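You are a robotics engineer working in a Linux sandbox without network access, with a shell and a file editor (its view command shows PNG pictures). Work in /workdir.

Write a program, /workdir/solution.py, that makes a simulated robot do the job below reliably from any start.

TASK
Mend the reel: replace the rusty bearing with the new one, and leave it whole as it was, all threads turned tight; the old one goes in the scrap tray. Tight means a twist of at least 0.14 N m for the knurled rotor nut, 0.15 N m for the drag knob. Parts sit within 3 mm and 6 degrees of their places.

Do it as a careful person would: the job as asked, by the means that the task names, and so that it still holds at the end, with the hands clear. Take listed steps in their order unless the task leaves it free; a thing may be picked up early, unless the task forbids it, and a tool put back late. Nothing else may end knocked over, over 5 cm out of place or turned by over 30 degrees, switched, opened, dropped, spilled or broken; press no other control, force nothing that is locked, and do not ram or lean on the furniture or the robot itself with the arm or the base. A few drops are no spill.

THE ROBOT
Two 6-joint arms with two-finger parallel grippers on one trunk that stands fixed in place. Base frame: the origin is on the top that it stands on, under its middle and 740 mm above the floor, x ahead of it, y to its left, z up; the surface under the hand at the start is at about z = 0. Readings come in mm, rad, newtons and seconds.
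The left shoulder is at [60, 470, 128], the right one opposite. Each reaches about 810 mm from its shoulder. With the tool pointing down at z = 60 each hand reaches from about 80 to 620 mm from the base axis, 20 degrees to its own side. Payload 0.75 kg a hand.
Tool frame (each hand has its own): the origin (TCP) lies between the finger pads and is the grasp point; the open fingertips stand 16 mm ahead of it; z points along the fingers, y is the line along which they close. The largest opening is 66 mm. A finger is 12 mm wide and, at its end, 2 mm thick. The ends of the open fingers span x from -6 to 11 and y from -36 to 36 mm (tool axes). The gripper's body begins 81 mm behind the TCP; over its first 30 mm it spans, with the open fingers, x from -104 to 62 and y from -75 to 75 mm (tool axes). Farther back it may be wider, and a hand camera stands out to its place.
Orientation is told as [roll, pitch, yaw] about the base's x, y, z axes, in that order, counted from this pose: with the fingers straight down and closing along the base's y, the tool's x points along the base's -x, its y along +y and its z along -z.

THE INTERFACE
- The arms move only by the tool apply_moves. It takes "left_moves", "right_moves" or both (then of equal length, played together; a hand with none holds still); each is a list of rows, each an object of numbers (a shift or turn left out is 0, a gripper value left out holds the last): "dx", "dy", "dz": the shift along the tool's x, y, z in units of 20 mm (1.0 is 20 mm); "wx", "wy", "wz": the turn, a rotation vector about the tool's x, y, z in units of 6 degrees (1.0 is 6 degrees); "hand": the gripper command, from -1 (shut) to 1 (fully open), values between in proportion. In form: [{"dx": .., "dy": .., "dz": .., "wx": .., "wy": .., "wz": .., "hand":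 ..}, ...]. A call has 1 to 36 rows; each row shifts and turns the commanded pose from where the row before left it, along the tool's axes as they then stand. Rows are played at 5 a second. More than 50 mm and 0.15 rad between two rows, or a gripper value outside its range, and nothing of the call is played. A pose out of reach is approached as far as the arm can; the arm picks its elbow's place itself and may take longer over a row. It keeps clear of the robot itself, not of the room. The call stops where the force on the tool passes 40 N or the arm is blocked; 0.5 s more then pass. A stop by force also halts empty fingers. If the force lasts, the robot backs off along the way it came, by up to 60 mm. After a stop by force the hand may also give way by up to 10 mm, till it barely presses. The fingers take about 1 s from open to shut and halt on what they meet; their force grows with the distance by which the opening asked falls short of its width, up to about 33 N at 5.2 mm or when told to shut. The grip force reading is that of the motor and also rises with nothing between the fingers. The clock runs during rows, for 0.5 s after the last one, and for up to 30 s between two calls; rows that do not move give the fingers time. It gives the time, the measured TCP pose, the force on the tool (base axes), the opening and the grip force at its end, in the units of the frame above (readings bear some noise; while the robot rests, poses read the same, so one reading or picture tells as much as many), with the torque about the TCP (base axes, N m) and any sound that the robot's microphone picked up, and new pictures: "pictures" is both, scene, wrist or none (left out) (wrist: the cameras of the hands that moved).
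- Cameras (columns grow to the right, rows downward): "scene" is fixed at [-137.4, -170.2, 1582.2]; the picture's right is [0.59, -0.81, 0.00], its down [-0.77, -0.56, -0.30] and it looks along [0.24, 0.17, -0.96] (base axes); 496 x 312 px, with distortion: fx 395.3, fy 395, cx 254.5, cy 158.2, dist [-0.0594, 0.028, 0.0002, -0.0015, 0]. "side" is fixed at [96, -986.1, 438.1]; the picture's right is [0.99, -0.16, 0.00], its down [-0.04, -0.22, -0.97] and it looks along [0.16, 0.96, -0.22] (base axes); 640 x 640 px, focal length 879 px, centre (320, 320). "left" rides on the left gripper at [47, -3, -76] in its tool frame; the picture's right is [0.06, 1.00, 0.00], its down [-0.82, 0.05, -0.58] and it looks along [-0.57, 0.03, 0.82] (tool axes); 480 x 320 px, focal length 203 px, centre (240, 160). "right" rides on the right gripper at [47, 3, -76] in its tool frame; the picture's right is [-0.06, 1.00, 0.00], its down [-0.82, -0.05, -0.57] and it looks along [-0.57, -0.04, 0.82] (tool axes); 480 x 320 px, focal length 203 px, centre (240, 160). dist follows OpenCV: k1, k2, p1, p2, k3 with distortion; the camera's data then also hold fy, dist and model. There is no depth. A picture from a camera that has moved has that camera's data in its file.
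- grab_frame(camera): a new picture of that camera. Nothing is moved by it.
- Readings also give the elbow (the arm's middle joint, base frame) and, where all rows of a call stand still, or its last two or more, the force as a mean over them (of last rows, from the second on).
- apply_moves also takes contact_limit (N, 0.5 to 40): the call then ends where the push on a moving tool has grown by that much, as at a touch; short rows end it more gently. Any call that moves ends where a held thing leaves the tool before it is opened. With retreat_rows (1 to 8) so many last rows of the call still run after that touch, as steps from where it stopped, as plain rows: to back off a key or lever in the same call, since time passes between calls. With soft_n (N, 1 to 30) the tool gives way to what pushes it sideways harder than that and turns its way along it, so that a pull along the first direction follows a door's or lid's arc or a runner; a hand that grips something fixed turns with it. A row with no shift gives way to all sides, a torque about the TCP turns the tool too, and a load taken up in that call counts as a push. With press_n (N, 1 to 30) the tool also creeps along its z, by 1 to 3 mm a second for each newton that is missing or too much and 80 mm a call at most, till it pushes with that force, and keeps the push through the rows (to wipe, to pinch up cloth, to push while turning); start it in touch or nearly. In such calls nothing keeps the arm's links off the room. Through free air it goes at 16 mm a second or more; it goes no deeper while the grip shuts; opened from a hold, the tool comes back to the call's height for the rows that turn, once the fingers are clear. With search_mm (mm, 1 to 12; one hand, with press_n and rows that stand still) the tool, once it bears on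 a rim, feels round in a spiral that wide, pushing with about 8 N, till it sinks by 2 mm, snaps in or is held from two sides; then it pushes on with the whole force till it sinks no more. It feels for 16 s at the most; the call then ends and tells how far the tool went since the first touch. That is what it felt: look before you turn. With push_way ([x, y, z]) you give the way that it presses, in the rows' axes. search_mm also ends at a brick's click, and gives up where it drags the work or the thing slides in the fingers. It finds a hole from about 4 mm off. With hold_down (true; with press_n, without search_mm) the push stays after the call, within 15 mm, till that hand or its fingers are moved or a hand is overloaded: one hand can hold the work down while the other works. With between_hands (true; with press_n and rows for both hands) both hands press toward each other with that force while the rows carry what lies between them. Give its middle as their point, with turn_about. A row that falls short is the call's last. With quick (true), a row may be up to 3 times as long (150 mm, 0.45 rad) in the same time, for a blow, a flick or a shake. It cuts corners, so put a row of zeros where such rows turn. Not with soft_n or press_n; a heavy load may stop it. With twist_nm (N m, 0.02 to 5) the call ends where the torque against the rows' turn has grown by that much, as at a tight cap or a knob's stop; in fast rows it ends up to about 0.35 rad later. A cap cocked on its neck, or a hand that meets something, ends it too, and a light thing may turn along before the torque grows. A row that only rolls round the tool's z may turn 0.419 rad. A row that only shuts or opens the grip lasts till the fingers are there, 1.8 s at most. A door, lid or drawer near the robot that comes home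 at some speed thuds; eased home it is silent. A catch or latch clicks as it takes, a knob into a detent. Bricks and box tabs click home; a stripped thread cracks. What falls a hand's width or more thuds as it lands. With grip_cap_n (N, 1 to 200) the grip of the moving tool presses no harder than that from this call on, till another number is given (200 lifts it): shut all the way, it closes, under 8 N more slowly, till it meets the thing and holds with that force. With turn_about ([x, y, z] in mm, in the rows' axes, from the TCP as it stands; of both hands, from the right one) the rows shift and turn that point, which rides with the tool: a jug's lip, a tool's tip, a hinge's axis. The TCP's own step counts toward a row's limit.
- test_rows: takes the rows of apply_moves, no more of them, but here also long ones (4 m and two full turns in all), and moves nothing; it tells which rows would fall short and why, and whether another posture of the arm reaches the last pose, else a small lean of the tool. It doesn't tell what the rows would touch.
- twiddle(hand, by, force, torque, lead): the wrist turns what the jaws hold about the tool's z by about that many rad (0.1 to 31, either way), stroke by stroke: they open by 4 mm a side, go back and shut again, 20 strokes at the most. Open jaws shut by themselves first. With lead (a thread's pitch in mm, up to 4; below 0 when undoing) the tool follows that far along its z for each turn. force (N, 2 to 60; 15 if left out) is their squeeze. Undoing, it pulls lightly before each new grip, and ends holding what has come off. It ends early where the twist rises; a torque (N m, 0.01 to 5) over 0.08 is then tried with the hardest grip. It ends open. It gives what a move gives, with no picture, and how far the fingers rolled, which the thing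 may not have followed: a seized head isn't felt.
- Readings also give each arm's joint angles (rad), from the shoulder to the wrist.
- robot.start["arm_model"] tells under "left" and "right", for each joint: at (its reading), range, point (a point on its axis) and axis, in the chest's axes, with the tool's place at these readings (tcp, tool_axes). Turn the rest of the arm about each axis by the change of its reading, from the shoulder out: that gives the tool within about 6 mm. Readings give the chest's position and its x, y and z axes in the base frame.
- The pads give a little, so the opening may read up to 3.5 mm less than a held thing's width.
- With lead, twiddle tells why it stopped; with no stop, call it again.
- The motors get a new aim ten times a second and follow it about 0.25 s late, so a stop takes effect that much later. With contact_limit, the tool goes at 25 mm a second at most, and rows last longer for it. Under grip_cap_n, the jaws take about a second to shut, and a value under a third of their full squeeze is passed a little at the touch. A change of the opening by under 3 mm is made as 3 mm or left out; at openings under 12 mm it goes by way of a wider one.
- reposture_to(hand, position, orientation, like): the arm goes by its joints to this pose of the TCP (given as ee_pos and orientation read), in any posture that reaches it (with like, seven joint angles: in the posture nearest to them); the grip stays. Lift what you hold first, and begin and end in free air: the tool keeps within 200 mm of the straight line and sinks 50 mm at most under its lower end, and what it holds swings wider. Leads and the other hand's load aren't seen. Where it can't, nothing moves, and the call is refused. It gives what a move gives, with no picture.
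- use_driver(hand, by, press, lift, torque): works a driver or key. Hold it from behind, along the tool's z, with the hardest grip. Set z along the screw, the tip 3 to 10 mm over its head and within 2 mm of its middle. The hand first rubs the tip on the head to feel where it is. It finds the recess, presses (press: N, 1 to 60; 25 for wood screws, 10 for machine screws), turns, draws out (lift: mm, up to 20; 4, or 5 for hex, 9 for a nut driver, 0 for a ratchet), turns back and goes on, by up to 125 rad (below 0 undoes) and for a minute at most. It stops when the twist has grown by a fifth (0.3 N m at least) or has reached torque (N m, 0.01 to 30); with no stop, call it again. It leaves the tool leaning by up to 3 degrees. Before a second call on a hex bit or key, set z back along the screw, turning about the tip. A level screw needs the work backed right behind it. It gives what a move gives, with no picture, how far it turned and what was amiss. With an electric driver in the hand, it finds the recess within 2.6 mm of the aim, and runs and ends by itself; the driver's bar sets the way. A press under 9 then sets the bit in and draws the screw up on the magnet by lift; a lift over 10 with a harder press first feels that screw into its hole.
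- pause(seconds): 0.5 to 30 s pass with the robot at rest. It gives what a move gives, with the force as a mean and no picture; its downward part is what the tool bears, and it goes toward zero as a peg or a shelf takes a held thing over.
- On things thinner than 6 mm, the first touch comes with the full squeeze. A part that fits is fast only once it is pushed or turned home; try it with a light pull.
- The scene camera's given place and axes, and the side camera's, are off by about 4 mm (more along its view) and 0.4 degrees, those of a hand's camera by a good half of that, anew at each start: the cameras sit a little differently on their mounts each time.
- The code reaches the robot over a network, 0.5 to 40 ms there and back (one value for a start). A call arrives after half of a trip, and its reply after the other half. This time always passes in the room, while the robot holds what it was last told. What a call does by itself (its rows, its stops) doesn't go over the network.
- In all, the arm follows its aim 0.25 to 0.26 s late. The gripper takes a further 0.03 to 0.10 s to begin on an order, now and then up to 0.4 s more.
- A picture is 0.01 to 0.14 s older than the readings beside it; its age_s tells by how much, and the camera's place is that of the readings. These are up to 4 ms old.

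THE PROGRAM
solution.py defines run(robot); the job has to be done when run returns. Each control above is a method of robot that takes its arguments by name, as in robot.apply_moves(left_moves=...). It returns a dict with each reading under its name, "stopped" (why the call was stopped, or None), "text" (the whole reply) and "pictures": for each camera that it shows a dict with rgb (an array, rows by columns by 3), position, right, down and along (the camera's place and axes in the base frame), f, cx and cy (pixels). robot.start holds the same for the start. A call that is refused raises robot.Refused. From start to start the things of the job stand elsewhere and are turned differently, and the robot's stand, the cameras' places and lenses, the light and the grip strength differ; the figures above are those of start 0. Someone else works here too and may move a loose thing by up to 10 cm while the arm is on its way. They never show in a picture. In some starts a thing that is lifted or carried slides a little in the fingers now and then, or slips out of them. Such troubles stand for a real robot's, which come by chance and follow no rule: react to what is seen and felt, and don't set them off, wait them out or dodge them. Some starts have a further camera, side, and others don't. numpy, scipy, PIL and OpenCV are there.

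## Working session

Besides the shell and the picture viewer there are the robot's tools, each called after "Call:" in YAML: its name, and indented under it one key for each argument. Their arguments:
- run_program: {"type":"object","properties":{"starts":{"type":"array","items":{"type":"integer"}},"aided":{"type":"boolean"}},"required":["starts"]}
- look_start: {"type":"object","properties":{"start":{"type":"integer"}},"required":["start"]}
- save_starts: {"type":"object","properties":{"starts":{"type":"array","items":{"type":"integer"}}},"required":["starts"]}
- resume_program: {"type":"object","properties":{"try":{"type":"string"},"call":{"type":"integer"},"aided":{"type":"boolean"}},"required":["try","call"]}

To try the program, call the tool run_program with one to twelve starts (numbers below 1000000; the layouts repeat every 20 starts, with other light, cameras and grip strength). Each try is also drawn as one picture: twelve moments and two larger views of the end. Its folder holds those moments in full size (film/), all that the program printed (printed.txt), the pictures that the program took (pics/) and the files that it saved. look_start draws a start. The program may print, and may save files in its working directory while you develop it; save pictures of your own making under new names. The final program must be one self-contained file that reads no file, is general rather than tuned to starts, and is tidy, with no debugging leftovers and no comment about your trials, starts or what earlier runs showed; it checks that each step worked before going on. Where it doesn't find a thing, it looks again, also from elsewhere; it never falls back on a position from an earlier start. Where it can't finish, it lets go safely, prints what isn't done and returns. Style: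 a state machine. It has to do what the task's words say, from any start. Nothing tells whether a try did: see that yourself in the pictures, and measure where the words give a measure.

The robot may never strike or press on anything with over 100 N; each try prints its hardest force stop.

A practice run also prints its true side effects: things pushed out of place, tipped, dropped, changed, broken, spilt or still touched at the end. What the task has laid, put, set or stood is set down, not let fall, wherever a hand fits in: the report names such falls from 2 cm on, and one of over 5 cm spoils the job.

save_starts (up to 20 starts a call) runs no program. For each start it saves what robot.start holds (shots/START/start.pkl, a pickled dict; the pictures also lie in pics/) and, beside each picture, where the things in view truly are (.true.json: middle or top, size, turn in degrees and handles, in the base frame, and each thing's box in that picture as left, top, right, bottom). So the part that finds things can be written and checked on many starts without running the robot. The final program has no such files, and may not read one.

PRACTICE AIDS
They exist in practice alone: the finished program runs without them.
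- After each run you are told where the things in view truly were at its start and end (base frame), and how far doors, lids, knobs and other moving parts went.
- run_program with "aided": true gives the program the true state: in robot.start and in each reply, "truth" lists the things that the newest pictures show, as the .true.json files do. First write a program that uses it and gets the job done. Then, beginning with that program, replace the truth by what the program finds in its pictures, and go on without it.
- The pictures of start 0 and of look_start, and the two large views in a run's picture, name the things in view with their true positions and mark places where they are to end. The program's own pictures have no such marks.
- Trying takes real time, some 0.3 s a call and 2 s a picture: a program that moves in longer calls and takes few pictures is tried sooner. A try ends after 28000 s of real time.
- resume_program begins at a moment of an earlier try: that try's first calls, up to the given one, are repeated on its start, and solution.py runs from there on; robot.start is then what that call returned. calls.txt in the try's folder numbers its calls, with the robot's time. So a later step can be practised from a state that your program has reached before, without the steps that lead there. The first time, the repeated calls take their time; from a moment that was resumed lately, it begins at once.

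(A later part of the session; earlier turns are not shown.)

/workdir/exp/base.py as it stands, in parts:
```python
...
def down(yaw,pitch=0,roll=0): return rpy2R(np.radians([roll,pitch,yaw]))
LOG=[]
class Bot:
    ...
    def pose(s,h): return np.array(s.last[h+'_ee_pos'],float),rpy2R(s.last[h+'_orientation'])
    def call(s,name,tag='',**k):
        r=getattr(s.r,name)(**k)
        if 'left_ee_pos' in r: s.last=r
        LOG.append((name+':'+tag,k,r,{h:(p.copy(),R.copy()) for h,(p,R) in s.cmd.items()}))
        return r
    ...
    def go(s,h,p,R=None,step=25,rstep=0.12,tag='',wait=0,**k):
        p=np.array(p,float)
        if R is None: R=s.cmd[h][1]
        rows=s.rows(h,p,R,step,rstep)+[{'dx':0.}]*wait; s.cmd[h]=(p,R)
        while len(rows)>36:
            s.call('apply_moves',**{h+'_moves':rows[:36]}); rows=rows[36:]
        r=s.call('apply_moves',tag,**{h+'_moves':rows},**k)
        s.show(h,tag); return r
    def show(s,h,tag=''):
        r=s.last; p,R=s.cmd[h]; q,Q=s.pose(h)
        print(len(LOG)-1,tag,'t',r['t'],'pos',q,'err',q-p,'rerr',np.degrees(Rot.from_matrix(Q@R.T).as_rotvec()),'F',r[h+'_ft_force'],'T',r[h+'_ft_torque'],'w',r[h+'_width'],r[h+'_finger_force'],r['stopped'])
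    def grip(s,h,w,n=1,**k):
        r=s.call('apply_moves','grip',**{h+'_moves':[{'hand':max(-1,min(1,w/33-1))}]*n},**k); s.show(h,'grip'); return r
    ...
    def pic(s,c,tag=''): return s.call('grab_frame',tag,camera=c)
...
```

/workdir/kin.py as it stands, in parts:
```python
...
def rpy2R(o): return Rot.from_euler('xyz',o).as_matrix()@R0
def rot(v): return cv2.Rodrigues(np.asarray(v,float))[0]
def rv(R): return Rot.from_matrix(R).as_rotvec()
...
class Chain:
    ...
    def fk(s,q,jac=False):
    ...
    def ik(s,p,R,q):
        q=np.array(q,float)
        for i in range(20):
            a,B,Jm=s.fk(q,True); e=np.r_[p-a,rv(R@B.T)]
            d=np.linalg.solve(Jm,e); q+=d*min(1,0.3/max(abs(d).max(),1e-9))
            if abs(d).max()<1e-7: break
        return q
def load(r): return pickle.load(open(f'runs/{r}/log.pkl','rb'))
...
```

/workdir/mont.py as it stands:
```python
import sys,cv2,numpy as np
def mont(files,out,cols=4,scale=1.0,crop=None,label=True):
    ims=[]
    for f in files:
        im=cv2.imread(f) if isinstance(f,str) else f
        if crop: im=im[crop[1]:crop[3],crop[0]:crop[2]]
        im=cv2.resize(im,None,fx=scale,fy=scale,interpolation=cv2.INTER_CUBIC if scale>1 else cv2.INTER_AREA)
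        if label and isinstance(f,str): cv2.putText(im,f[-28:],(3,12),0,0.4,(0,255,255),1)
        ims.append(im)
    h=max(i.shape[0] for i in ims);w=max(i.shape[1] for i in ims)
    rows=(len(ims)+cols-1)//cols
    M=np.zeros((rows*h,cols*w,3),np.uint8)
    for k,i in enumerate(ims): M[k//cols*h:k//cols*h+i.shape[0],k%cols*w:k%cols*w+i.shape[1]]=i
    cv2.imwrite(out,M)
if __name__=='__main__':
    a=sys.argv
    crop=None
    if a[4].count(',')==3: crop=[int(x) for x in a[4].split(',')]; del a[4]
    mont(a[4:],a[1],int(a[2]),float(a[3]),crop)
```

```bash
cd /workdir; cat > vis.py <<'E'
from kin import *
from scipy.optimize import least_squares
class Cam:
    def __init__(s,pic):
        s.p=np.array(pic['position'],float); s.R=Rot.from_matrix(np.array([pic['right'],pic['down'],pic['along']]).T).as_matrix()
        s.f=pic['f']; s.c=np.array([pic['cx'],pic['cy']])-0.5; s.rgb=pic['rgb']; s.im=pic['rgb'].astype(np.float32)
    def moved(s,x,about=None):
        import copy; c=copy.copy(s); r=rot(x[3:6]); a=s.p if about is None else about
        c.p=a+r@(s.p-a)+x[:3]; c.R=r@s.R; return c
    def proj(s,P):
        q=(np.asarray(P,float)-s.p)@s.R; return q[...,:2]/np.maximum(q[...,2:],1e-3)*s.f+s.c
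    def ray(s,uv):
        uv=(np.asarray(uv,float)-s.c)/s.f
        return np.concatenate([uv,np.ones(uv.shape[:-1]+(1,))],-1)@s.R.T
    def back(s,uv,z):
        d=s.ray(uv); return s.p+d*(z-s.p[2])/d[...,2:]
def circle(c,r,n=60):
    a=np.arange(n)*2*np.pi/n; u=np.stack([np.cos(a),np.sin(a),0*a],1)
    return np.array(c)+r*u,np.stack([-np.sin(a),np.cos(a),0*a],1)
def seg(a,b,n):
    a=np.array(a,float);b=np.array(b,float);t=(np.arange(n)+.5)[:,None]/n
    return a+(b-a)*t,np.tile((b-a)/np.linalg.norm(b-a),(n,1))
def hidden(cp,P,cyls):
    d=cp-P; out=np.zeros(len(P),bool)
    for x,y,r,z0,z1 in cyls:
        o=P[:,:2]-[x,y]; a=(d[:,:2]**2).sum(1)+1e-9; b=(o*d[:,:2]).sum(1); c=(o**2).sum(1)-r*r
        D=b*b-a*c; q=np.sqrt(np.maximum(D,0)); ta=(z0-P[:,2])/d[:,2]; tb=(z1-P[:,2])/d[:,2]
        lo=np.maximum.reduce([(-b-q)/a,np.minimum(ta,tb),0*a]); hi=np.minimum((-b+q)/a,np.maximum(ta,tb))
        out|=(D>0)&((hi-lo)*np.linalg.norm(d,axis=1)>2.5)
    return out
def sample(im,uv):
    return cv2.remap(im,uv[...,0].astype(np.float32),uv[...,1].astype(np.float32),cv2.INTER_CUBIC,borderMode=cv2.BORDER_REPLICATE)
def normals(cam,P,T):
    u=cam.proj(P); t=cam.proj(P+0.1*T)-u; t/=np.linalg.norm(t,axis=1)[:,None]+1e-12
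    return u,np.stack([-t[:,1],t[:,0]],1)
def search(im,u,n,w,sign=0,thr=4):
    s=np.arange(-w-1,w+1.01,0.5); t=n[:,::-1]*[1,-1]
    pr=sum(sample(im,u[:,None]+n[:,None]*s[None,:,None]+k*t[:,None]) for k in(-1,0,1))/3
    g=pr[:,2:]-pr[:,:-2]; s=s[1:-1]
    g=np.linalg.norm(g,axis=2) if g.ndim==3 else (g*sign if sign else abs(g))
    pk=(g[:,1:-1]>=g[:,2:])&(g[:,1:-1]>=g[:,:-2])
    sc=np.where(pk&(g[:,1:-1]>thr),np.sqrt(np.maximum(g[:,1:-1],0))*np.exp(-.5*(s[1:-1]/(0.7*w))**2),0)
    k=sc.argmax(1)+1; i=np.arange(len(u)); a,b,c=g[i,k-1],g[i,k],g[i,k+1]
    d=s[k]+0.25*(a-c)/np.minimum(a-2*b+c,-1e-6)
    ok=(sc.max(1)>0)&(u[:,0]>3)&(u[:,0]<im.shape[1]-4)&(u[:,1]>3)&(u[:,1]<im.shape[0]-4)
    return u+n*d[:,None],ok
def draw(cam,pts,scale=3,pts2=None):
    im=cv2.resize(cam.rgb[...,::-1],None,fx=scale,fy=scale,interpolation=cv2.INTER_CUBIC)
    for P,col in((pts,(0,255,255)),(pts2,(255,0,255))):
        if P is None: continue
        for u in P:
            if abs(u).max()<2000: cv2.circle(im,tuple(int(v) for v in np.round(((u+.5)*scale-.5)*16)),16,col,-1,cv2.LINE_AA,4)
    return im
E
cat > a2.py <<'E'
from vis import *
from mont import mont
L=load('002_start0')
cams=[(Cam(r['pictures']['left']),r) for n,k,r,c in L[:12] if 'left' in r['pictures']]
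G=dict(x0=-35,x1=135,y0=-65,y1=65,ckx=100,ckz=155,ckr=14,sr=29,kr=20)
names=list(G); C=np.array([300,100,0.])
def model(g,cp):
    cp=cp-C
    cs=[(g['x0'],g['y0']),(g['x1'],g['y0']),(g['x1'],g['y1']),(g['x0'],g['y1'])]
    vis=[cp[1]<-65,cp[0]>135,cp[1]>65,cp[0]<-35]; out=[]
    for i in range(4):
        z=0 if vis[i] else 6
        out.append(('g',*seg(cs[i]+(z,),cs[(i+1)%4]+(z,),40)))
    out.append(('c',*circle([0,0,172],g['sr'])))
    out.append(('c',*circle([g['ckx'],0,g['ckz']],g['ckr'],40)))
    return np.concatenate([[k]*len(P) for k,P,T in out]),np.vstack([o[1] for o in out])+C,np.vstack([o[2] for o in out])
occ=[(300,100,29,90,172),(300,100,20,184,212),(400,100,14,0,153)]
X=np.zeros((len(cams),6))
def meas(i,w):
    c=cams[i][0].moved(X[i],C+[0,0,172]); K,P,T=model(G,cams[i][0].p); u,n=normals(c,P,T)
    m,ok=search(c.im,u,n,w)
    gi=np.clip((c.im[...,1]-c.im[...,0])/(c.im.sum(2)+20)*500,-40,40)
    if w<3: gi=c.im[...,1]-c.im[...,0]
    m2,ok2=search(gi,u,n,w,-1,10)
    m[K=='g']=m2[K=='g'];ok[K=='g']=ok2[K=='g']
    return m,n,ok&~hidden(c.p,P,occ)
def res(i,x,g,M):
    c=cams[i][0].moved(x,C+[0,0,172]);K,P,T=model(g,cams[i][0].p);m,n,ok=M
    return ((c.proj(P)-m)*n).sum(1)[ok]
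for w in (12,8,6,4,3,2,2):
    M=[meas(i,w) for i in range(len(cams))]
    def f(v):
        g=dict(zip(names,v[:len(names)])); x=v[len(names):].reshape(-1,6)
        return np.concatenate([res(i,x[i],g,M[i]) for i in range(len(cams))]+[(v[:len(names)]-[G[k] for k in names])*(3 if w>6 else .05),[(g['sr']-29)*100,(g['y0']+g['y1'])*100],(x*[.05,.05,.05,10,10,10]).ravel()])
    r=least_squares(f,np.r_[[G[k] for k in names],X.ravel()],loss='soft_l1',f_scale=w/8,x_scale='jac',max_nfev=20)
    G=dict(zip(names,r.x));X=r.x[len(names):].reshape(-1,6)
    print(w,{k:round(float(v),2) for k,v in G.items()},np.median(abs(r.fun)))
ims=[]
for i,(c,r) in enumerate(cams):
    a=C+[0,0,172];p=np.array(r['left_ee_pos'])
    print(i,p,np.degrees(r['left_orientation']),'dTCP',a+rot(X[i,3:])@(p-a)+X[i,:3]-p,'rot',np.degrees(X[i,3:]))
    c2=c.moved(X[i],a);K,P,T=model(G,c.p);ims.append(draw(c2,c2.proj(P),3,M[i][0][M[i][2]])[:600,450:1200])
mont(ims[1:5],'v/a.jpg',2)
E
python3 a2.py
```

```text
12 {'x0': -35.18, 'x1': 135.86, 'y0': -65.18, 'y1': 65.18, 'ckx': 98.21, 'ckz': 154.66, 'ckr': 13.16, 'sr': 29.0, 'kr': 20.0} 0.5647468267242811
8 {'x0': -35.16, 'x1': 135.55, 'y0': -65.16, 'y1': 65.16, 'ckx': 98.41, 'ckz': 154.78, 'ckr': 13.22, 'sr': 29.0, 'kr': 20.0} 0.2633855914681802
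6 {'x0': -40.0, 'x1': 128.92, 'y0': -64.86, 'y1': 64.86, 'ckx': 98.66, 'ckz': 151.26, 'ckr': 13.26, 'sr': 29.0, 'kr': 20.0} 0.22720793797812172
4 {'x0': -39.52, 'x1': 129.43, 'y0': -64.82, 'y1': 64.82, 'ckx': 99.11, 'ckz': 150.65, 'ckr': 13.42, 'sr': 29.0, 'kr': 20.0} 0.19089073775671916
3 {'x0': -38.45, 'x1': 130.89, 'y0': -64.84, 'y1': 64.84, 'ckx': 98.19, 'ckz': 152.8, 'ckr': 13.43, 'sr': 29.0, 'kr': 20.0} 0.17264859261117813
2 {'x0': -38.46, 'x1': 131.32, 'y0': -64.74, 'y1': 64.74, 'ckx': 99.09, 'ckz': 151.61, 'ckr': 13.64, 'sr': 29.0, 'kr': 20.0} 0.1420639924419638
2 {'x0': -38.26, 'x1': 131.55, 'y0': -64.74, 'y1': 64.74, 'ckx': 99.56, 'ckz': 150.71, 'ckr': 13.76, 'sr': 29.0, 'kr': 20.0} 0.1258951579855109
0 [250.  147.1 362.7] [0.52 0.29 0.  ] dTCP [ 5.89 -2.32 -0.85] rot [-0.98  2.35 -2.  ]
1 [297.7 100.3 286.1] [-0.11 -0.17  0.  ] dTCP [ 0.78  0.82 -1.11] rot [-1.62  1.54 -1.77]
2 [300.6  98.  266.6] [  0.23   0.4  -44.81] dTCP [ 0.35 -2.06 -1.61] rot [-1.14  1.61 -1.6 ]
3 [300.6  98.2 266.4] [ -0.23   0.52 -89.78] dTCP [-2.55 -1.01 -1.7 ] rot [-1.22  1.14 -1.69]
4 [301.1  98.7 266.2] [  -0.52    0.   -134.82] dTCP [-3.92  0.38 -1.64] rot [-1.41  0.94 -1.54]
5 [301.4  99.1 266.3] [  -0.52   -0.17 -179.68] dTCP [-3.9   1.86 -2.39] rot [-1.57  1.05 -1.59]
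6 [301.5  97.8 241.8] [ -0.69   0.92 -90.18] dTCP [-2.67 -0.56 -1.39] rot [-1.31  1.18 -1.61]
```

View /workdir/v/a.jpg

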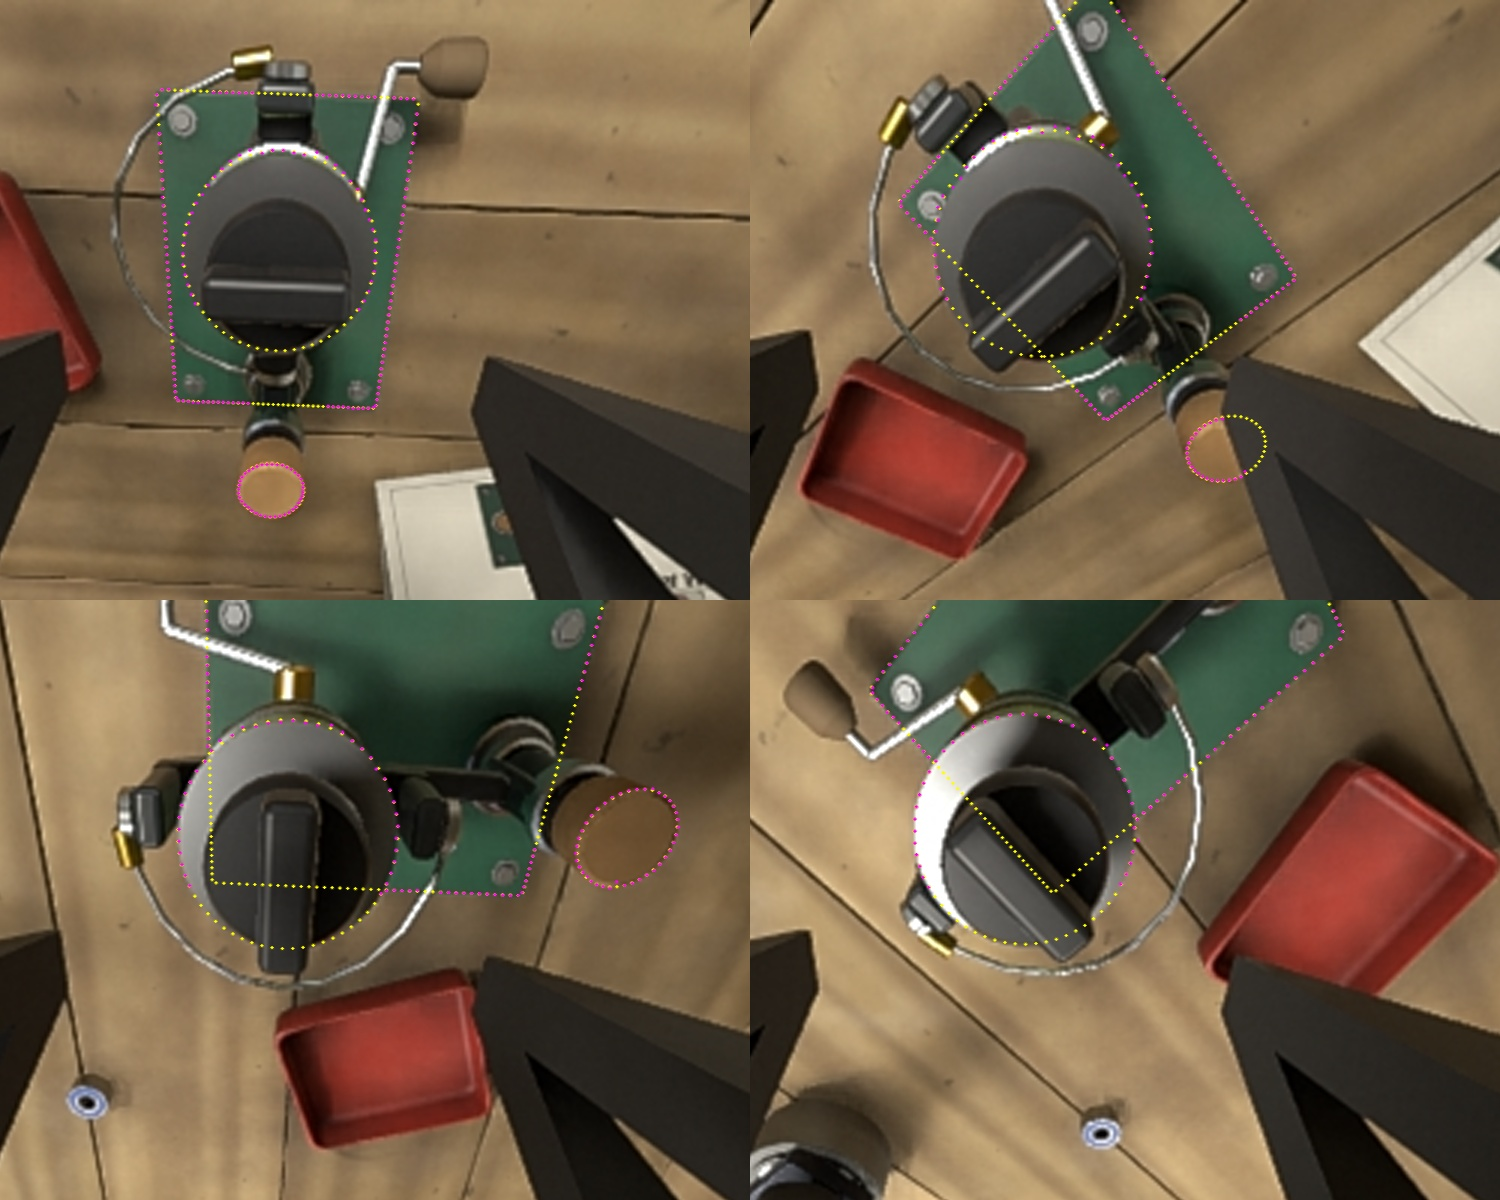

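```bash
cd /workdir
cat > exp/e2.py <<'E'
def main(b):
    h='left'; ch=Chain(b.r.start,h)
    c=np.array([300,100,0.])
    b.go(h,c+[0,0,270],down(-30))
    q0=ch.ik(*b.cmd[h],np.array(b.last['left_joint angles'])[J])
    for j,A in enumerate([15,45,45,30,40,20]):
        e=np.eye(6)[j]*1e-3*A
        b.go(h,*ch.fk(q0+e),tag=f'j{j}')
        for k in list(range(9,-11,-1))+list(range(-9,11)):
            b.go(h,*ch.fk(q0+e*k/10),tag=f'j{j}',**(dict(pictures='wrist') if abs(k)==10 or k==0 else {}))
        b.go(h,*ch.fk(q0),tag='back')
    for yaw in (60,30,0,-30,-60,-90,-120,-150,-180):
        b.go(h,c+[0,0,290],down(yaw),pictures='wrist')
E
cat kin.py exp/base.py exp/e2.py | sed 's/^        s.show(h,tag); return r/        return r/' > solution.py
```

```text
(no output)
```

Call:
run_program:
  starts: [0,9,11]
  aided: true

```text
start 0: the program ran to its end; ended at 201 s after 262 calls; force stops 0; side effects: none; picture: runs/003_start0/film.png
truly, at the start (base frame, mm): new bearing middle [173.0, -117.0, 8.0], turned -44.0 degrees; reel rotor middle [300.0, 84.0, 120.0], turned -90.0 degrees; loaded spool middle [300.0, 100.0, 149.0], turned -90.0 degrees; drag pack middle [300.0, 100.0, 178.0], turned -90.0 degrees; drag knob middle [300.0, 100.0, 198.0], turned -90.0 degrees; scrap tray inside top [369.0, -74.0, 4.0], turned 19.0 degrees; scrap tray middle [369.0, -74.0, 15.0], turned 19.0 degrees
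truly, at the end (base frame, mm): new bearing middle [173.0, -117.0, 8.0], turned -44.0 degrees; reel rotor middle [300.0, 84.0, 120.0], turned -90.0 degrees; loaded spool middle [300.0, 100.0, 149.0], turned -90.0 degrees; drag pack middle [300.0, 100.0, 178.0], turned -90.0 degrees; drag knob middle [300.0, 100.0, 198.0], turned -90.0 degrees; scrap tray inside top [369.0, -74.0, 4.0], turned 19.0 degrees; scrap tray middle [369.0, -74.0, 15.0], turned 19.0 degrees; leaflet middle [543.0, 396.0, 133.0], turned -79.0 degrees

start 9: the program ran to its end; ended at 202 s after 262 calls; force stops 0; side effects: none; picture: runs/003_start9/film.png
truly, at the start (base frame, mm): new bearing middle [182.0, -80.0, 8.0], turned -145.0 degrees; reel rotor middle [300.0, 84.0, 120.0], turned -90.0 degrees; loaded spool middle [300.0, 100.0, 149.0], turned -90.0 degrees; drag pack middle [300.0, 100.0, 178.0], turned -90.0 degrees; drag knob middle [300.0, 100.0, 198.0], turned -90.0 degrees; scrap tray inside top [342.0, -91.0, 4.0], turned 178.0 degrees
truly, at the end (base frame, mm): new bearing middle [182.0, -80.0, 8.0], turned -145.0 degrees; reel rotor middle [300.0, 84.0, 120.0], turned -90.0 degrees; loaded spool middle [300.0, 100.0, 149.0], turned -90.0 degrees; drag pack middle [300.0, 100.0, 178.0], turned -90.0 degrees; drag knob middle [300.0, 100.0, 198.0], turned -90.0 degrees; scrap tray inside top [342.0, -91.0, 4.0], turned 178.0 degrees; scrap tray middle [342.0, -91.0, 15.0], turned 178.0 degrees

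start 11: the program ran to its end; ended at 200 s after 262 calls; force stops 0; side effects: none; picture: runs/003_start11/film.png
truly, at the start (base frame, mm): new bearing middle [276.0, 21.0, 8.0], turned 148.0 degrees; reel rotor middle [300.0, 84.0, 120.0], turned -90.0 degrees; loaded spool middle [300.0, 100.0, 149.0], turned -90.0 degrees; drag pack middle [300.0, 100.0, 178.0], turned -90.0 degrees; drag knob middle [300.0, 100.0, 198.0], turned -90.0 degrees; scrap tray inside top [192.0, -187.0, 4.0], turned -104.0 degrees; scrap tray middle [192.0, -187.0, 15.0], turned -104.0 degrees
truly, at the end (base frame, mm): new bearing middle [276.0, 21.0, 8.0], turned 148.0 degrees; reel rotor middle [300.0, 84.0, 120.0], turned -90.0 degrees; loaded spool middle [300.0, 100.0, 149.0], turned -90.0 degrees; drag pack middle [300.0, 100.0, 178.0], turned -90.0 degrees; drag knob middle [300.0, 100.0, 198.0], turned -90.0 degrees; scrap tray inside top [192.0, -187.0, 4.0], turned -104.0 degrees; scrap tray middle [192.0, -187.0, 15.0], turned -104.0 degrees
```

```bash
cd /workdir; ls runs; cat > a3.py <<'E'
from kin import *
import sys
W=400;H=260
im=np.full((H*3,W*6//2*2,3),255,np.uint8)
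for ri,run in enumerate(sys.argv[1:]):
  L=load(run); ch=Chain(L[0][2],'left')
  for j in range(6):
    D=[]
    for n,k,r,c in L:
        if n.endswith(f'j{j}'):
            qm=np.array(r['left_joint angles'])[J]
            q=ch.ik(np.array(r['left_ee_pos']),rpy2R(r['left_orientation']),qm);qc=ch.ik(*c['left'],qm)
            D.append((qc[j],qm[j],q[j]))
    D=np.array(D);m=(D[:,0].max()+D[:,0].min())/2;A=D[:,0].max()-m;D=(D-m)/A
    ox,oy=j*H+H//2,ri*H+H//2;S=110
    cv2.line(im,(ox-S,oy+S),(ox+S,oy-S),(200,200,200));cv2.rectangle(im,(ox-S,oy+S),(ox+S,oy-S),(200,200,200))
    cv2.putText(im,f'j{j} A={A*1e3:.0f}',(ox-S,oy-S+12),0,.4,(0,0,0))
    for c,col in((1,(255,0,0)),(2,(0,0,255))):
        cv2.polylines(im,[np.int32(np.c_[ox+D[:,0]*S,oy-D[:,c]*S])],False,col,1,cv2.LINE_AA)
cv2.imwrite('v/a.png',im[:,:H*6])
E
python3 a3.py $(ls runs | tail -3)
```

```text
002_start0
003_start0
003_start11
003_start9
```

View /workdir/v/a.png

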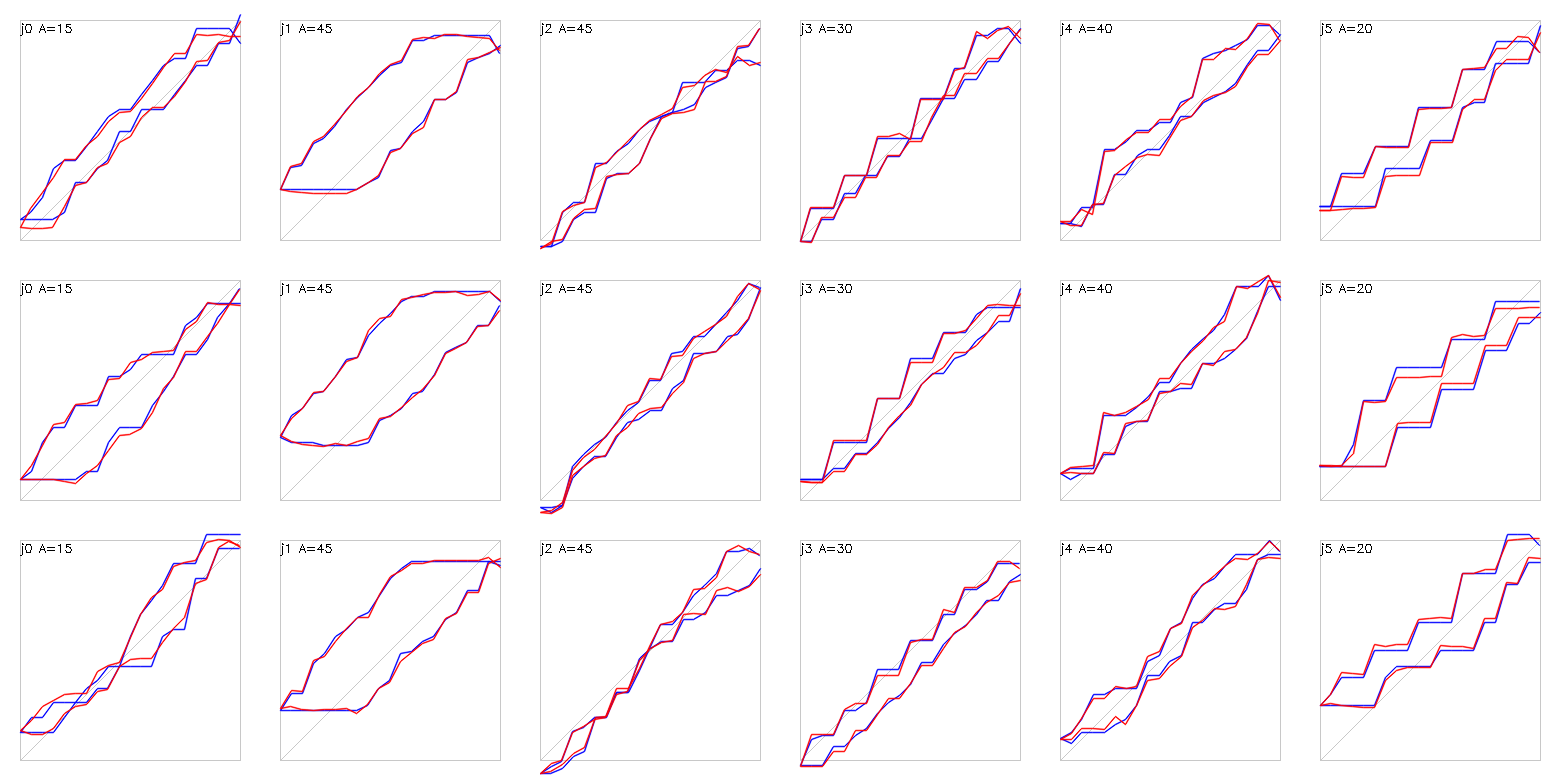

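```bash
cd /workdir; cat > a4.py <<'E'
from kin import *
np.set_printoptions(precision=1)
L=load('003_start0'); ch=Chain(L[0][2],'left')
for i,(n,k,r,c) in enumerate(L):
    if n.endswith('j2'):
        qm=np.array(r['left_joint angles'])[J]
        qc=ch.ik(*c['left'],qm)
        print(i,r['t'],round(qc[2]*1e3),np.int32((qc-qm)*1e3),r['left_ee_pos']-c['left'][0],r['left_ft_force'])
E
python3 a4.py
sed -e "s/^L=load.*/import sys;L=load(sys.argv[1])/; s/in L\[:12\]/in L/; s/^G=dict.*/G=dict(x0=-38,x1=132,y0=-65,y1=65,ckx=100,ckz=150,ckr=14,sr=29,kr=20)/; s/^    print(w,/    if w==2: print(w,/;s/max_nfev=20/max_nfev=6/" a2.py > a5.py; time python3 a5.py 003_start0
```

```text
86 64.0 1042 [ -1 -29  18  -1   0   1] [ 2.6 -5.4 -7.9] [4.5, -5.6, 3.7]
87 64.8 1037 [ -1 -29  12  -1  -2   1] [ 2.3 -4.3 -9.5] [1.6, -3.2, 1.2]
88 65.5 1033 [  0 -29   7  -1  -2   1] [  2.   -3.5 -10.6] [3.7, -6.3, 2.1]
89 66.2 1028 [  0 -29   7  -1  -6   1] [  1.5  -2.7 -10.8] [-1.1, 1.2, -2.8]
90 67.0 1024 [ -1 -29   2   0  -7   1] [  1.5  -2.  -11.8] [0.0, -0.2, -0.6]
91 67.9 1019 [ -1 -27   3   0  -7   1] [  1.1  -2.3 -11.8] [-0.4, 0.1, -1.0]
92 68.6 1015 [  0 -27  -1  -2  -7   1] [  0.5  -2.  -12.7] [-0.3, 0.6, -2.4]
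93 69.3 1010 [  0 -27  -5  -1  -2   1] [  1.3  -2.2 -13.6] [0.2, -1.5, -1.7]
94 70.0 1006 [  0 -27   1  -1  -2   1] [  1.9  -2.8 -11.8] [-1.6, 1.9, -2.7]
95 70.8 1001 [  0 -26   0   2   0   1] [  1.9  -2.5 -12.5] [2.0, -4.8, 1.2]
96 71.5 997 [ -1 -26  -3   2   0   1] [  1.2  -2.5 -12.9] [-0.7, 1.9, -3.5]
97 72.2 992 [ -1 -26  -4  -2   0   1] [  0.7  -2.6 -12.8] [-0.8, 0.3, -3.7]
98 72.9 988 [ -1 -26  -3  -1  -2   1] [  1.   -2.5 -12.9] [-1.2, 1.5, -3.3]
99 73.7 983 [ -1 -26  -4   2  -2   1] [  1.3  -2.3 -12.6] [-0.6, 1.6, -2.5]
100 74.4 979 [ -1 -26  -4  -2  -2   1] [  0.5  -2.6 -12.4] [-0.7, 1.9, -3.1]
101 75.1 974 [ -1 -24  -8  -1  -2   1] [  0.5  -2.  -13.4] [-0.2, 0.9, -2.5]
102 75.9 970 [ -1 -24   2   0  -4   1] [  1.2  -2.9 -10.5] [-1.5, 2.0, -2.6]
103 76.7 965 [ -1 -24  -1  -2   2   1] [  1.1  -3.8 -11.5] [2.4, -3.8, 1.0]
104 77.4 961 [ -1 -24  -2  -2   2   1] [  1.3  -3.3 -11.8] [-1.6, 2.2, -3.7]
105 78.1 956 [  0 -24   7  -2  -4   1] [ 1.  -3.  -8.9] [-1.0, 1.7, -3.4]
106 78.8 952 [  0 -24   2  -1  -4   1] [ 1.  -2.6 -9.9] [-0.6, 1.6, -1.7]
107 79.6 956 [  0 -22   7  -1  -2   1] [ 1.4 -3.1 -8.4] [2.5, -4.4, 1.8]
108 80.3 961 [  0 -22   9   0   0   1] [ 2.3 -3.7 -7.5] [4.8, -5.3, 3.3]
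109 81.0 965 [ -1 -22   5   0   2   1] [ 1.9 -3.9 -8.8] [3.9, -6.1, 3.9]
110 81.7 970 [ -1 -22   6   0  -2   1] [ 1.2 -3.1 -8.1] [0.1, 0.2, -2.8]
111 82.5 974 [ -1 -22  11   0  -2   1] [ 1.4 -3.5 -6.8] [3.1, -5.7, 3.9]
112 83.2 979 [ -1 -22   1   0   4   1] [ 1.6 -3.9 -9.3] [4.9, -7.9, 3.3]
113 83.9 983 [ -1 -20   4   2   4   1] [ 2.  -4.1 -8. ] [4.1, -6.4, 3.2]
114 84.6 988 [ -1 -20   8  -4   0   1] [ 1.  -4.1 -6.7] [2.9, -5.6, 2.9]
115 85.3 992 [ -1 -20   9  -4   0   1] [ 1.3 -4.2 -6.6] [2.7, -5.1, 2.9]
116 86.1 997 [ -1 -20   3  -2   2   1] [ 0.6 -3.9 -8.3] [3.8, -6.6, 4.0]
117 86.8 1001 [ -1 -20   0  -2   4   1] [ 0.8 -3.7 -9.3] [5.3, -7.2, 3.2]
118 87.5 1006 [ -1 -19   1  -1   4   1] [ 1.2 -3.9 -8. ] [3.7, -5.8, 2.2]
119 88.2 1010 [ -1 -19   5  -1   4   1] [ 1.2 -3.9 -6.9] [2.5, -2.9, 1.4]
120 89.0 1015 [ -1 -19   7  -1   2   1] [ 1.3 -4.  -5.9] [2.6, -4.4, 1.4]
121 89.7 1019 [ -1 -19   5  -1   2   1] [ 1.3 -3.3 -7.1] [3.6, -4.8, 2.9]
122 90.4 1024 [ -1 -19   7  -1   2   1] [ 1.6 -3.6 -5.8] [1.6, -2.5, -0.1]
123 91.1 1028 [ -1 -19  10  -1   2   1] [ 1.6 -3.6 -5.2] [2.4, -5.7, 3.2]
124 91.9 1033 [ -1 -17   2   0   2   1] [ 1.2 -2.9 -7.3] [5.2, -5.4, 3.2]
125 92.6 1037 [ -1 -17   6   0   2   1] [ 1.6 -3.3 -6.1] [1.7, -3.3, 0.6]
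126 93.3 1042 [ -1 -17   3   0   2   1] [ 1.4 -2.9 -7. ] [3.9, -6.6, 3.1]
2 {'x0': -36.06, 'x1': 134.83, 'y0': -64.68, 'y1': 65.36, 'ckx': 100.85, 'ckz': 151.53, 'ckr': 13.71, 'sr': 29.01, 'kr': 20.0} 0.14058711599028514
2 {'x0': -36.14, 'x1': 134.73, 'y0': -64.92, 'y1': 65.13, 'ckx': 100.7, 'ckz': 151.56, 'ckr': 13.71, 'sr': 28.99, 'kr': 20.0} 0.13513922270659529
0 [250.  147.1 362.7] [0.52 0.29 0.  ] dTCP [ 4.26 -2.24 -0.34] rot [-0.95  1.77 -2.  ]
1 [298.5 100.9 271.8] [  0.    -0.23 -30.19] dTCP [ 0.24 -1.18 -1.02] rot [-1.21  1.02 -1.55]
2 [304.9 104.  271.3] [  0.    -0.29 -29.39] dTCP [ 0.06 -0.9  -1.  ] rot [-1.25  0.92 -1.51]
3 [300.4 100.9 270.7] [  0.    -0.29 -29.91] dTCP [ 0.36 -0.9  -1.  ] rot [-1.27  1.06 -1.61]
4 [295.   97.2 270.5] [  0.11  -0.29 -30.6 ] dTCP [-0.26 -0.55 -0.94] rot [-1.27  0.96 -1.59]
5 [302.6  97.  259.1] [  0.69   1.2  -30.02] dTCP [ 0.11 -0.74 -0.76] rot [-1.29  0.97 -1.52]
6 [297.9 103.6 281. ] [ -0.63  -1.09 -29.97] dTCP [-0.94 -1.13 -0.81] rot [-1.22  0.88 -1.66]
7 [299.3 101.6 274. ] [ -0.11  -0.4  -29.97] dTCP [-0.35 -1.08 -0.78] rot [-1.28  0.92 -1.63]
8 [302.8  96.  255. ] [  0.92   1.6  -29.97] dTCP [-0.01 -0.51 -1.25] rot [-1.39  0.94 -1.53]
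9 [301.2  97.5 257.1] [  0.92   1.6  -30.08] dTCP [-0.01 -0.61 -1.11] rot [-1.35  1.   -1.51]
10 [303.9  93.  273.3] [ -0.52  -0.86 -30.14] dTCP [-0.56 -0.55 -0.79] rot [-1.35  0.78 -1.62]
11 [300.6  96.1 261.7] [  0.23   0.92 -30.19] dTCP [-0.21 -0.65 -0.82] rot [-1.33  0.91 -1.55]
12 [298.2 102.  250.1] [  1.49   2.92 -30.08] dTCP [ 0.16 -0.76 -0.98] rot [-1.33  1.08 -1.41]
13 [301.2  98.6 264.2] [  0.52   0.69 -30.19] dTCP [-0.31 -0.63 -0.83] rot [-1.32  0.92 -1.52]
14 [305.8 102.  265.6] [  1.83  -0.11 -29.62] dTCP [ 0.04 -0.94 -1.02] rot [-1.23  0.97 -1.54]
15 [301.4  98.8 266.6] [  0.4    0.4  -30.02] dTCP [-0.18 -1.25 -0.84] rot [-1.23  0.96 -1.58]
16 [296.1  95.6 266.6] [ -1.09   1.2  -30.37] dTCP [ 0.34 -1.28 -0.94] rot [-1.25  1.02 -1.55]
17 [300.7  99.1 266.7] [  0.23   0.52 -30.02] dTCP [-0.51 -0.67 -0.81] rot [-1.31  0.91 -1.59]
18 [304.4  92.7 266.3] [ -0.69  -1.32 -30.08] dTCP [-0.39 -0.78 -0.83] rot [-1.3   0.84 -1.6 ]
19 [300.6  98.  266.5] [  0.23   0.17 -30.14] dTCP [-0.62 -0.79 -0.65] rot [-1.31  0.86 -1.6 ]
20 [296.7 104.4 266.6] [  1.2    2.01 -30.08] dTCP [-0.03 -0.69 -1.08] rot [-1.35  1.08 -1.56]
21 [299.9  99.4 267.3] [  0.11   0.57 -29.79] dTCP [ 0.21 -0.89 -1.09] rot [-1.3   1.03 -1.54]
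22 [300.2  99.5 267.8] [  0.11   0.52 -30.83] dTCP [-0.74 -0.36 -0.76] rot [-1.39  0.8  -1.58]
23 [300.4  99.2 268. ] [  0.11   0.29 -30.14] dTCP [-0.63 -0.85 -0.79] rot [-1.3   0.88 -1.61]
24 [300.6  99.2 267.5] [  0.23   0.23 -28.99] dTCP [-0.08 -0.44 -0.76] rot [-1.31  0.97 -1.59]
25 [299.  101.4 290.6] [ 0.   0.  59.7] dTCP [-1.21  3.79 -0.4 ] rot [-2.02  0.59 -2.07]
26 [299.4 101.  290.8] [-0.11  0.   30.42] dTCP [ 0.05  2.44 -0.93] rot [-1.8   0.81 -1.85]
27 [299.3 100.7 290.9] [-0.11 -0.11  0.4 ] dTCP [ 0.42  0.81 -0.79] rot [-1.52  0.96 -1.75]
28 [299.5 100.6 290.9] [ -0.11  -0.11 -29.91] dTCP [-0.49 -1.   -0.91] rot [-1.2   0.88 -1.77]
29 [299.5 100.5 290.9] [  0.    -0.23 -59.7 ] dTCP [-1.25 -1.72 -1.04] rot [-1.1   0.79 -1.65]
30 [299.5 100.5 290.8] [  0.    -0.17 -89.78] dTCP [-4.2  -1.41  0.15] rot [-1.07  0.33 -1.49]
31 [299.4 100.5 290.6] [   0.11   -0.11 -119.86] dTCP [-4.69 -0.16 -0.31] rot [-1.17  0.21 -1.73]
32 [299.5 100.5 290.5] [   0.06   -0.06 -149.6 ] dTCP [-1.87  0.59 -1.87] rot [-1.28  1.95 -2.44]
33 [299.5 100.5 291. ] [   0.11    0.   -179.68] dTCP [-5.73  1.78 -1.95] rot [-1.47  0.   -1.61]
real	0m29.319s
user	0m34.346s
sys	0m0.456s
```

```bash
cd /workdir
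cat > exp/b0.py <<'E'
h='left'; C=np.array([300,100,0.])
ER=rot(np.radians([-1.4,0.8,-1.7])); EP=np.array([-2.3,1.2,-1.0])
def true(b):
    p,R=b.pose(h); return p+EP,ER@R
def to(b,p,yaw,n=4,tol=0.7,step=25,**k):
    p=np.array(p,float)-EP; R=ER.T@down(yaw)
    q,Q=b.pose(h); dz=p[2]-q[2]
    b.go(h,p+[0,0,-3 if dz<-3 else 8 if dz>3 else b.cmd[h][0][2]-q[2]],R,step=step,tag='to')
    for i in range(n):
        q,Q=b.pose(h); e=p-q
        if np.linalg.norm(e[:2])<tol and abs(e[2])<1.5: break
        b.go(h,b.cmd[h][0]+e*[.8,.8,1],rot(rv(R@Q.T)*.5)@b.cmd[h][1],tag='fix')
    b.show(h,f'at {p+EP} n={i if n else 0} true {true(b)[0]}')
def tr(b,names=''):
    r=b.pic('left'); b.pic('side')
    for t in LOG[-1][2].get('truth',[]):
        if any(n in t['name'] for n in names.split()): print('   T',t)
def txt(r): print('   TXT',[l for l in r['text'].split('\n') if not l.startswith(('left_','right_','chest','t:'))])
def sync(b): b.cmd[h]=b.pose(h)
E
cat > exp/e3.py <<'E'
def main(b):
    to(b,C+[0,0,260],-60)
    b.grip(h,54)
    to(b,C+[0,0,203],-60,step=10); tr(b,'knob')
    r=b.call('twiddle',hand=h,by=-6,force=20,lead=-1.0,torque=0.5); txt(r); b.show(h,'tw'); tr(b,'knob')
    r=b.call('twiddle',hand=h,by=-30,force=20,lead=-1.0,torque=0.5); txt(r); b.show(h,'tw'); tr(b,'knob')
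    b.go(h,b.cmd[h][0]); b.show(h,'still')
    b.go(h,b.cmd[h][0]+[0,0,50]); b.show(h,'up'); tr(b,'knob')
E
sed -i 's/^        s.show(h,tag); return r/        return r/' exp/base.py
cat kin.py exp/base.py exp/b0.py exp/e3.py > solution.py
```

```text
(no output)
```

Call:
run_program:
  starts: [0]
  aided: true

```text
start 0: the program ran to its end; ended at 161 s after 19 calls; force stops 0; side effects: none; picture: runs/004_start0/film.png
truly, at the start (base frame, mm): new bearing middle [173.0, -117.0, 8.0], turned -44.0 degrees; reel rotor middle [300.0, 84.0, 120.0], turned -90.0 degrees; loaded spool middle [300.0, 100.0, 149.0], turned -90.0 degrees; drag pack middle [300.0, 100.0, 178.0], turned -90.0 degrees; drag knob middle [300.0, 100.0, 198.0], turned -90.0 degrees; scrap tray inside top [369.0, -74.0, 4.0], turned 19.0 degrees; scrap tray middle [369.0, -74.0, 15.0], turned 19.0 degrees
truly, at the end (base frame, mm): new bearing middle [173.0, -117.0, 8.0], turned -44.0 degrees; reel rotor middle [300.0, 84.0, 120.0], turned -90.0 degrees; loaded spool middle [300.0, 100.0, 149.0], turned 40.0 degrees; drag pack middle [300.0, 100.0, 178.0], turned 40.0 degrees; drag knob middle [300.0, 100.0, 199.0], turned 170.0 degrees; scrap tray inside top [369.0, -74.0, 4.0], turned 19.0 degrees; scrap tray middle [369.0, -74.0, 15.0], turned 19.0 degrees; leaflet middle [543.0, 396.0, 133.0], turned -79.0 degrees
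2 at [300. 100. 260.] n=1 true [299.7 100.2 259.2] t 3.2 pos [302.   99.  260.2] err [-1.26  1.32  6.3 ] rerr [-0.6  -0.15 -0.05] F [-0.1, 0.3, 1.6] T [0.09, 0.03, 0.01] w 65.9 0.0 None
3 grip t 4.1 pos [302.4  98.7 259.7] err [-0.86  1.02  5.8 ] rerr [-0.5  -0.09 -0.05] F [1.1, -1.5, 3.3] T [0.11, 0.06, 0.01] w 54.0 0.0 None
7 at [300. 100. 203.] n=3 true [299.7 100.5 204.1] t 8.0 pos [302.   99.3 205.1] err [  0.02   0.34 -13.2 ] rerr [1.59 1.18 0.2 ] F [-0.6, 0.8, -3.0] T [-0.16, -0.04, 0.01] w 54.0 0.1 None
   T {'name': 'drag knob', 'centre': [300.0, 100.0, 198.0], 'size': [40.0, 40.0, 28.0], 'yaw': -90.0, 'tilt': 0, 'foot_top_z': [184.0, 212.0]}
   TXT ['fingers rolled: -4.171', 'strokes: 4']
10 tw t 70.7 pos [302.7 100.7 171. ] err [  0.72   1.74 -47.3 ] rerr [ -2.87  -0.38 145.28] F [1.0, -0.9, 0.8] T [0.14, 0.09, -0.03] w 65.9 0.1 None
   T {'name': 'drag knob', 'centre': [300.0, 100.0, 198.0], 'size': [40.0, 40.0, 28.0], 'yaw': 69.0, 'tilt': 0, 'foot_top_z': [184.0, 212.0]}
   TXT ['fingers rolled: -13.265', 'strokes: 6']
13 tw t 158.8 pos [302.5 100.4 167.3] err [  0.52   1.44 -51.  ] rerr [ -2.26  -0.36 152.68] F [1.0, -2.3, 1.0] T [0.12, 0.11, -0.01] w 65.9 0.1 None
   T {'name': 'drag knob', 'centre': [300.0, 100.0, 199.0], 'size': [40.0, 40.0, 28.0], 'yaw': 170.0, 'tilt': 0, 'foot_top_z': [185.0, 213.0]}
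16 still t 159.6 pos [302.5 100.4 167.3] err [  0.52   1.44 -51.  ] rerr [ -2.26  -0.36 152.68] F [0.9, -1.3, 0.7] T [0.05, 0.07, 0.01] w 65.9 0.1 None
17 up t 160.5 pos [301.6 100.8 208.4] err [ -0.38   1.84 -59.9 ] rerr [ -1.75  -0.94 152.68] F [-2.8, 3.1, -2.5] T [-0.12, -0.06, -0.02] w 65.9 0.1 None
   T {'name': 'drag knob', 'centre': [300.0, 100.0, 199.0], 'size': [40.0, 40.0, 28.0], 'yaw': 170.0, 'tilt': 0, 'foot_top_z': [185.0, 213.0]}
```

```bash
cd /workdir; R=runs/$(ls runs | tail -1); cat $R/printed.txt; ls $R/pics/*.png
```

```text
2 at [300. 100. 260.] n=1 true [299.7 100.2 259.2] t 3.2 pos [302.   99.  260.2] err [-1.26  1.32  6.3 ] rerr [-0.6  -0.15 -0.05] F [-0.1, 0.3, 1.6] T [0.09, 0.03, 0.01] w 65.9 0.0 None
3 grip t 4.1 pos [302.4  98.7 259.7] err [-0.86  1.02  5.8 ] rerr [-0.5  -0.09 -0.05] F [1.1, -1.5, 3.3] T [0.11, 0.06, 0.01] w 54.0 0.0 None
7 at [300. 100. 203.] n=3 true [299.7 100.5 204.1] t 8.0 pos [302.   99.3 205.1] err [  0.02   0.34 -13.2 ] rerr [1.59 1.18 0.2 ] F [-0.6, 0.8, -3.0] T [-0.16, -0.04, 0.01] w 54.0 0.1 None
   T {'name': 'drag knob', 'centre': [300.0, 100.0, 198.0], 'size': [40.0, 40.0, 28.0], 'yaw': -90.0, 'tilt': 0, 'foot_top_z': [184.0, 212.0]}
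   TXT ['fingers rolled: -4.171', 'strokes: 4']
10 tw t 70.7 pos [302.7 100.7 171. ] err [  0.72   1.74 -47.3 ] rerr [ -2.87  -0.38 145.28] F [1.0, -0.9, 0.8] T [0.14, 0.09, -0.03] w 65.9 0.1 None
   T {'name': 'drag knob', 'centre': [300.0, 100.0, 198.0], 'size': [40.0, 40.0, 28.0], 'yaw': 69.0, 'tilt': 0, 'foot_top_z': [184.0, 212.0]}
   TXT ['fingers rolled: -13.265', 'strokes: 6']
13 tw t 158.8 pos [302.5 100.4 167.3] err [  0.52   1.44 -51.  ] rerr [ -2.26  -0.36 152.68] F [1.0, -2.3, 1.0] T [0.12, 0.11, -0.01] w 65.9 0.1 None
   T {'name': 'drag knob', 'centre': [300.0, 100.0, 199.0], 'size': [40.0, 40.0, 28.0], 'yaw': 170.0, 'tilt': 0, 'foot_top_z': [185.0, 213.0]}
16 still t 159.6 pos [302.5 100.4 167.3] err [  0.52   1.44 -51.  ] rerr [ -2.26  -0.36 152.68] F [0.9, -1.3, 0.7] T [0.05, 0.07, 0.01] w 65.9 0.1 None
17 up t 160.5 pos [301.6 100.8 208.4] err [ -0.38   1.84 -59.9 ] rerr [ -1.75  -0.94 152.68] F [-2.8, 3.1, -2.5] T [-0.12, -0.06, -0.02] w 65.9 0.1 None
   T {'name': 'drag knob', 'centre': [300.0, 100.0, 199.0], 'size': [40.0, 40.0, 28.0], 'yaw': 170.0, 'tilt': 0, 'foot_top_z': [185.0, 213.0]}
runs/004_start0/pics/000_left.png
runs/004_start0/pics/000_right.png
runs/004_start0/pics/000_scene.png
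runs/004_start0/pics/000_side.png
runs/004_start0/pics/009_left.png
runs/004_start0/pics/010_side.png
runs/004_start0/pics/013_left.png
runs/004_start0/pics/014_side.png
runs/004_start0/pics/017_left.png
runs/004_start0/pics/018_side.png
runs/004_start0/pics/021_left.png
runs/004_start0/pics/022_side.png
```

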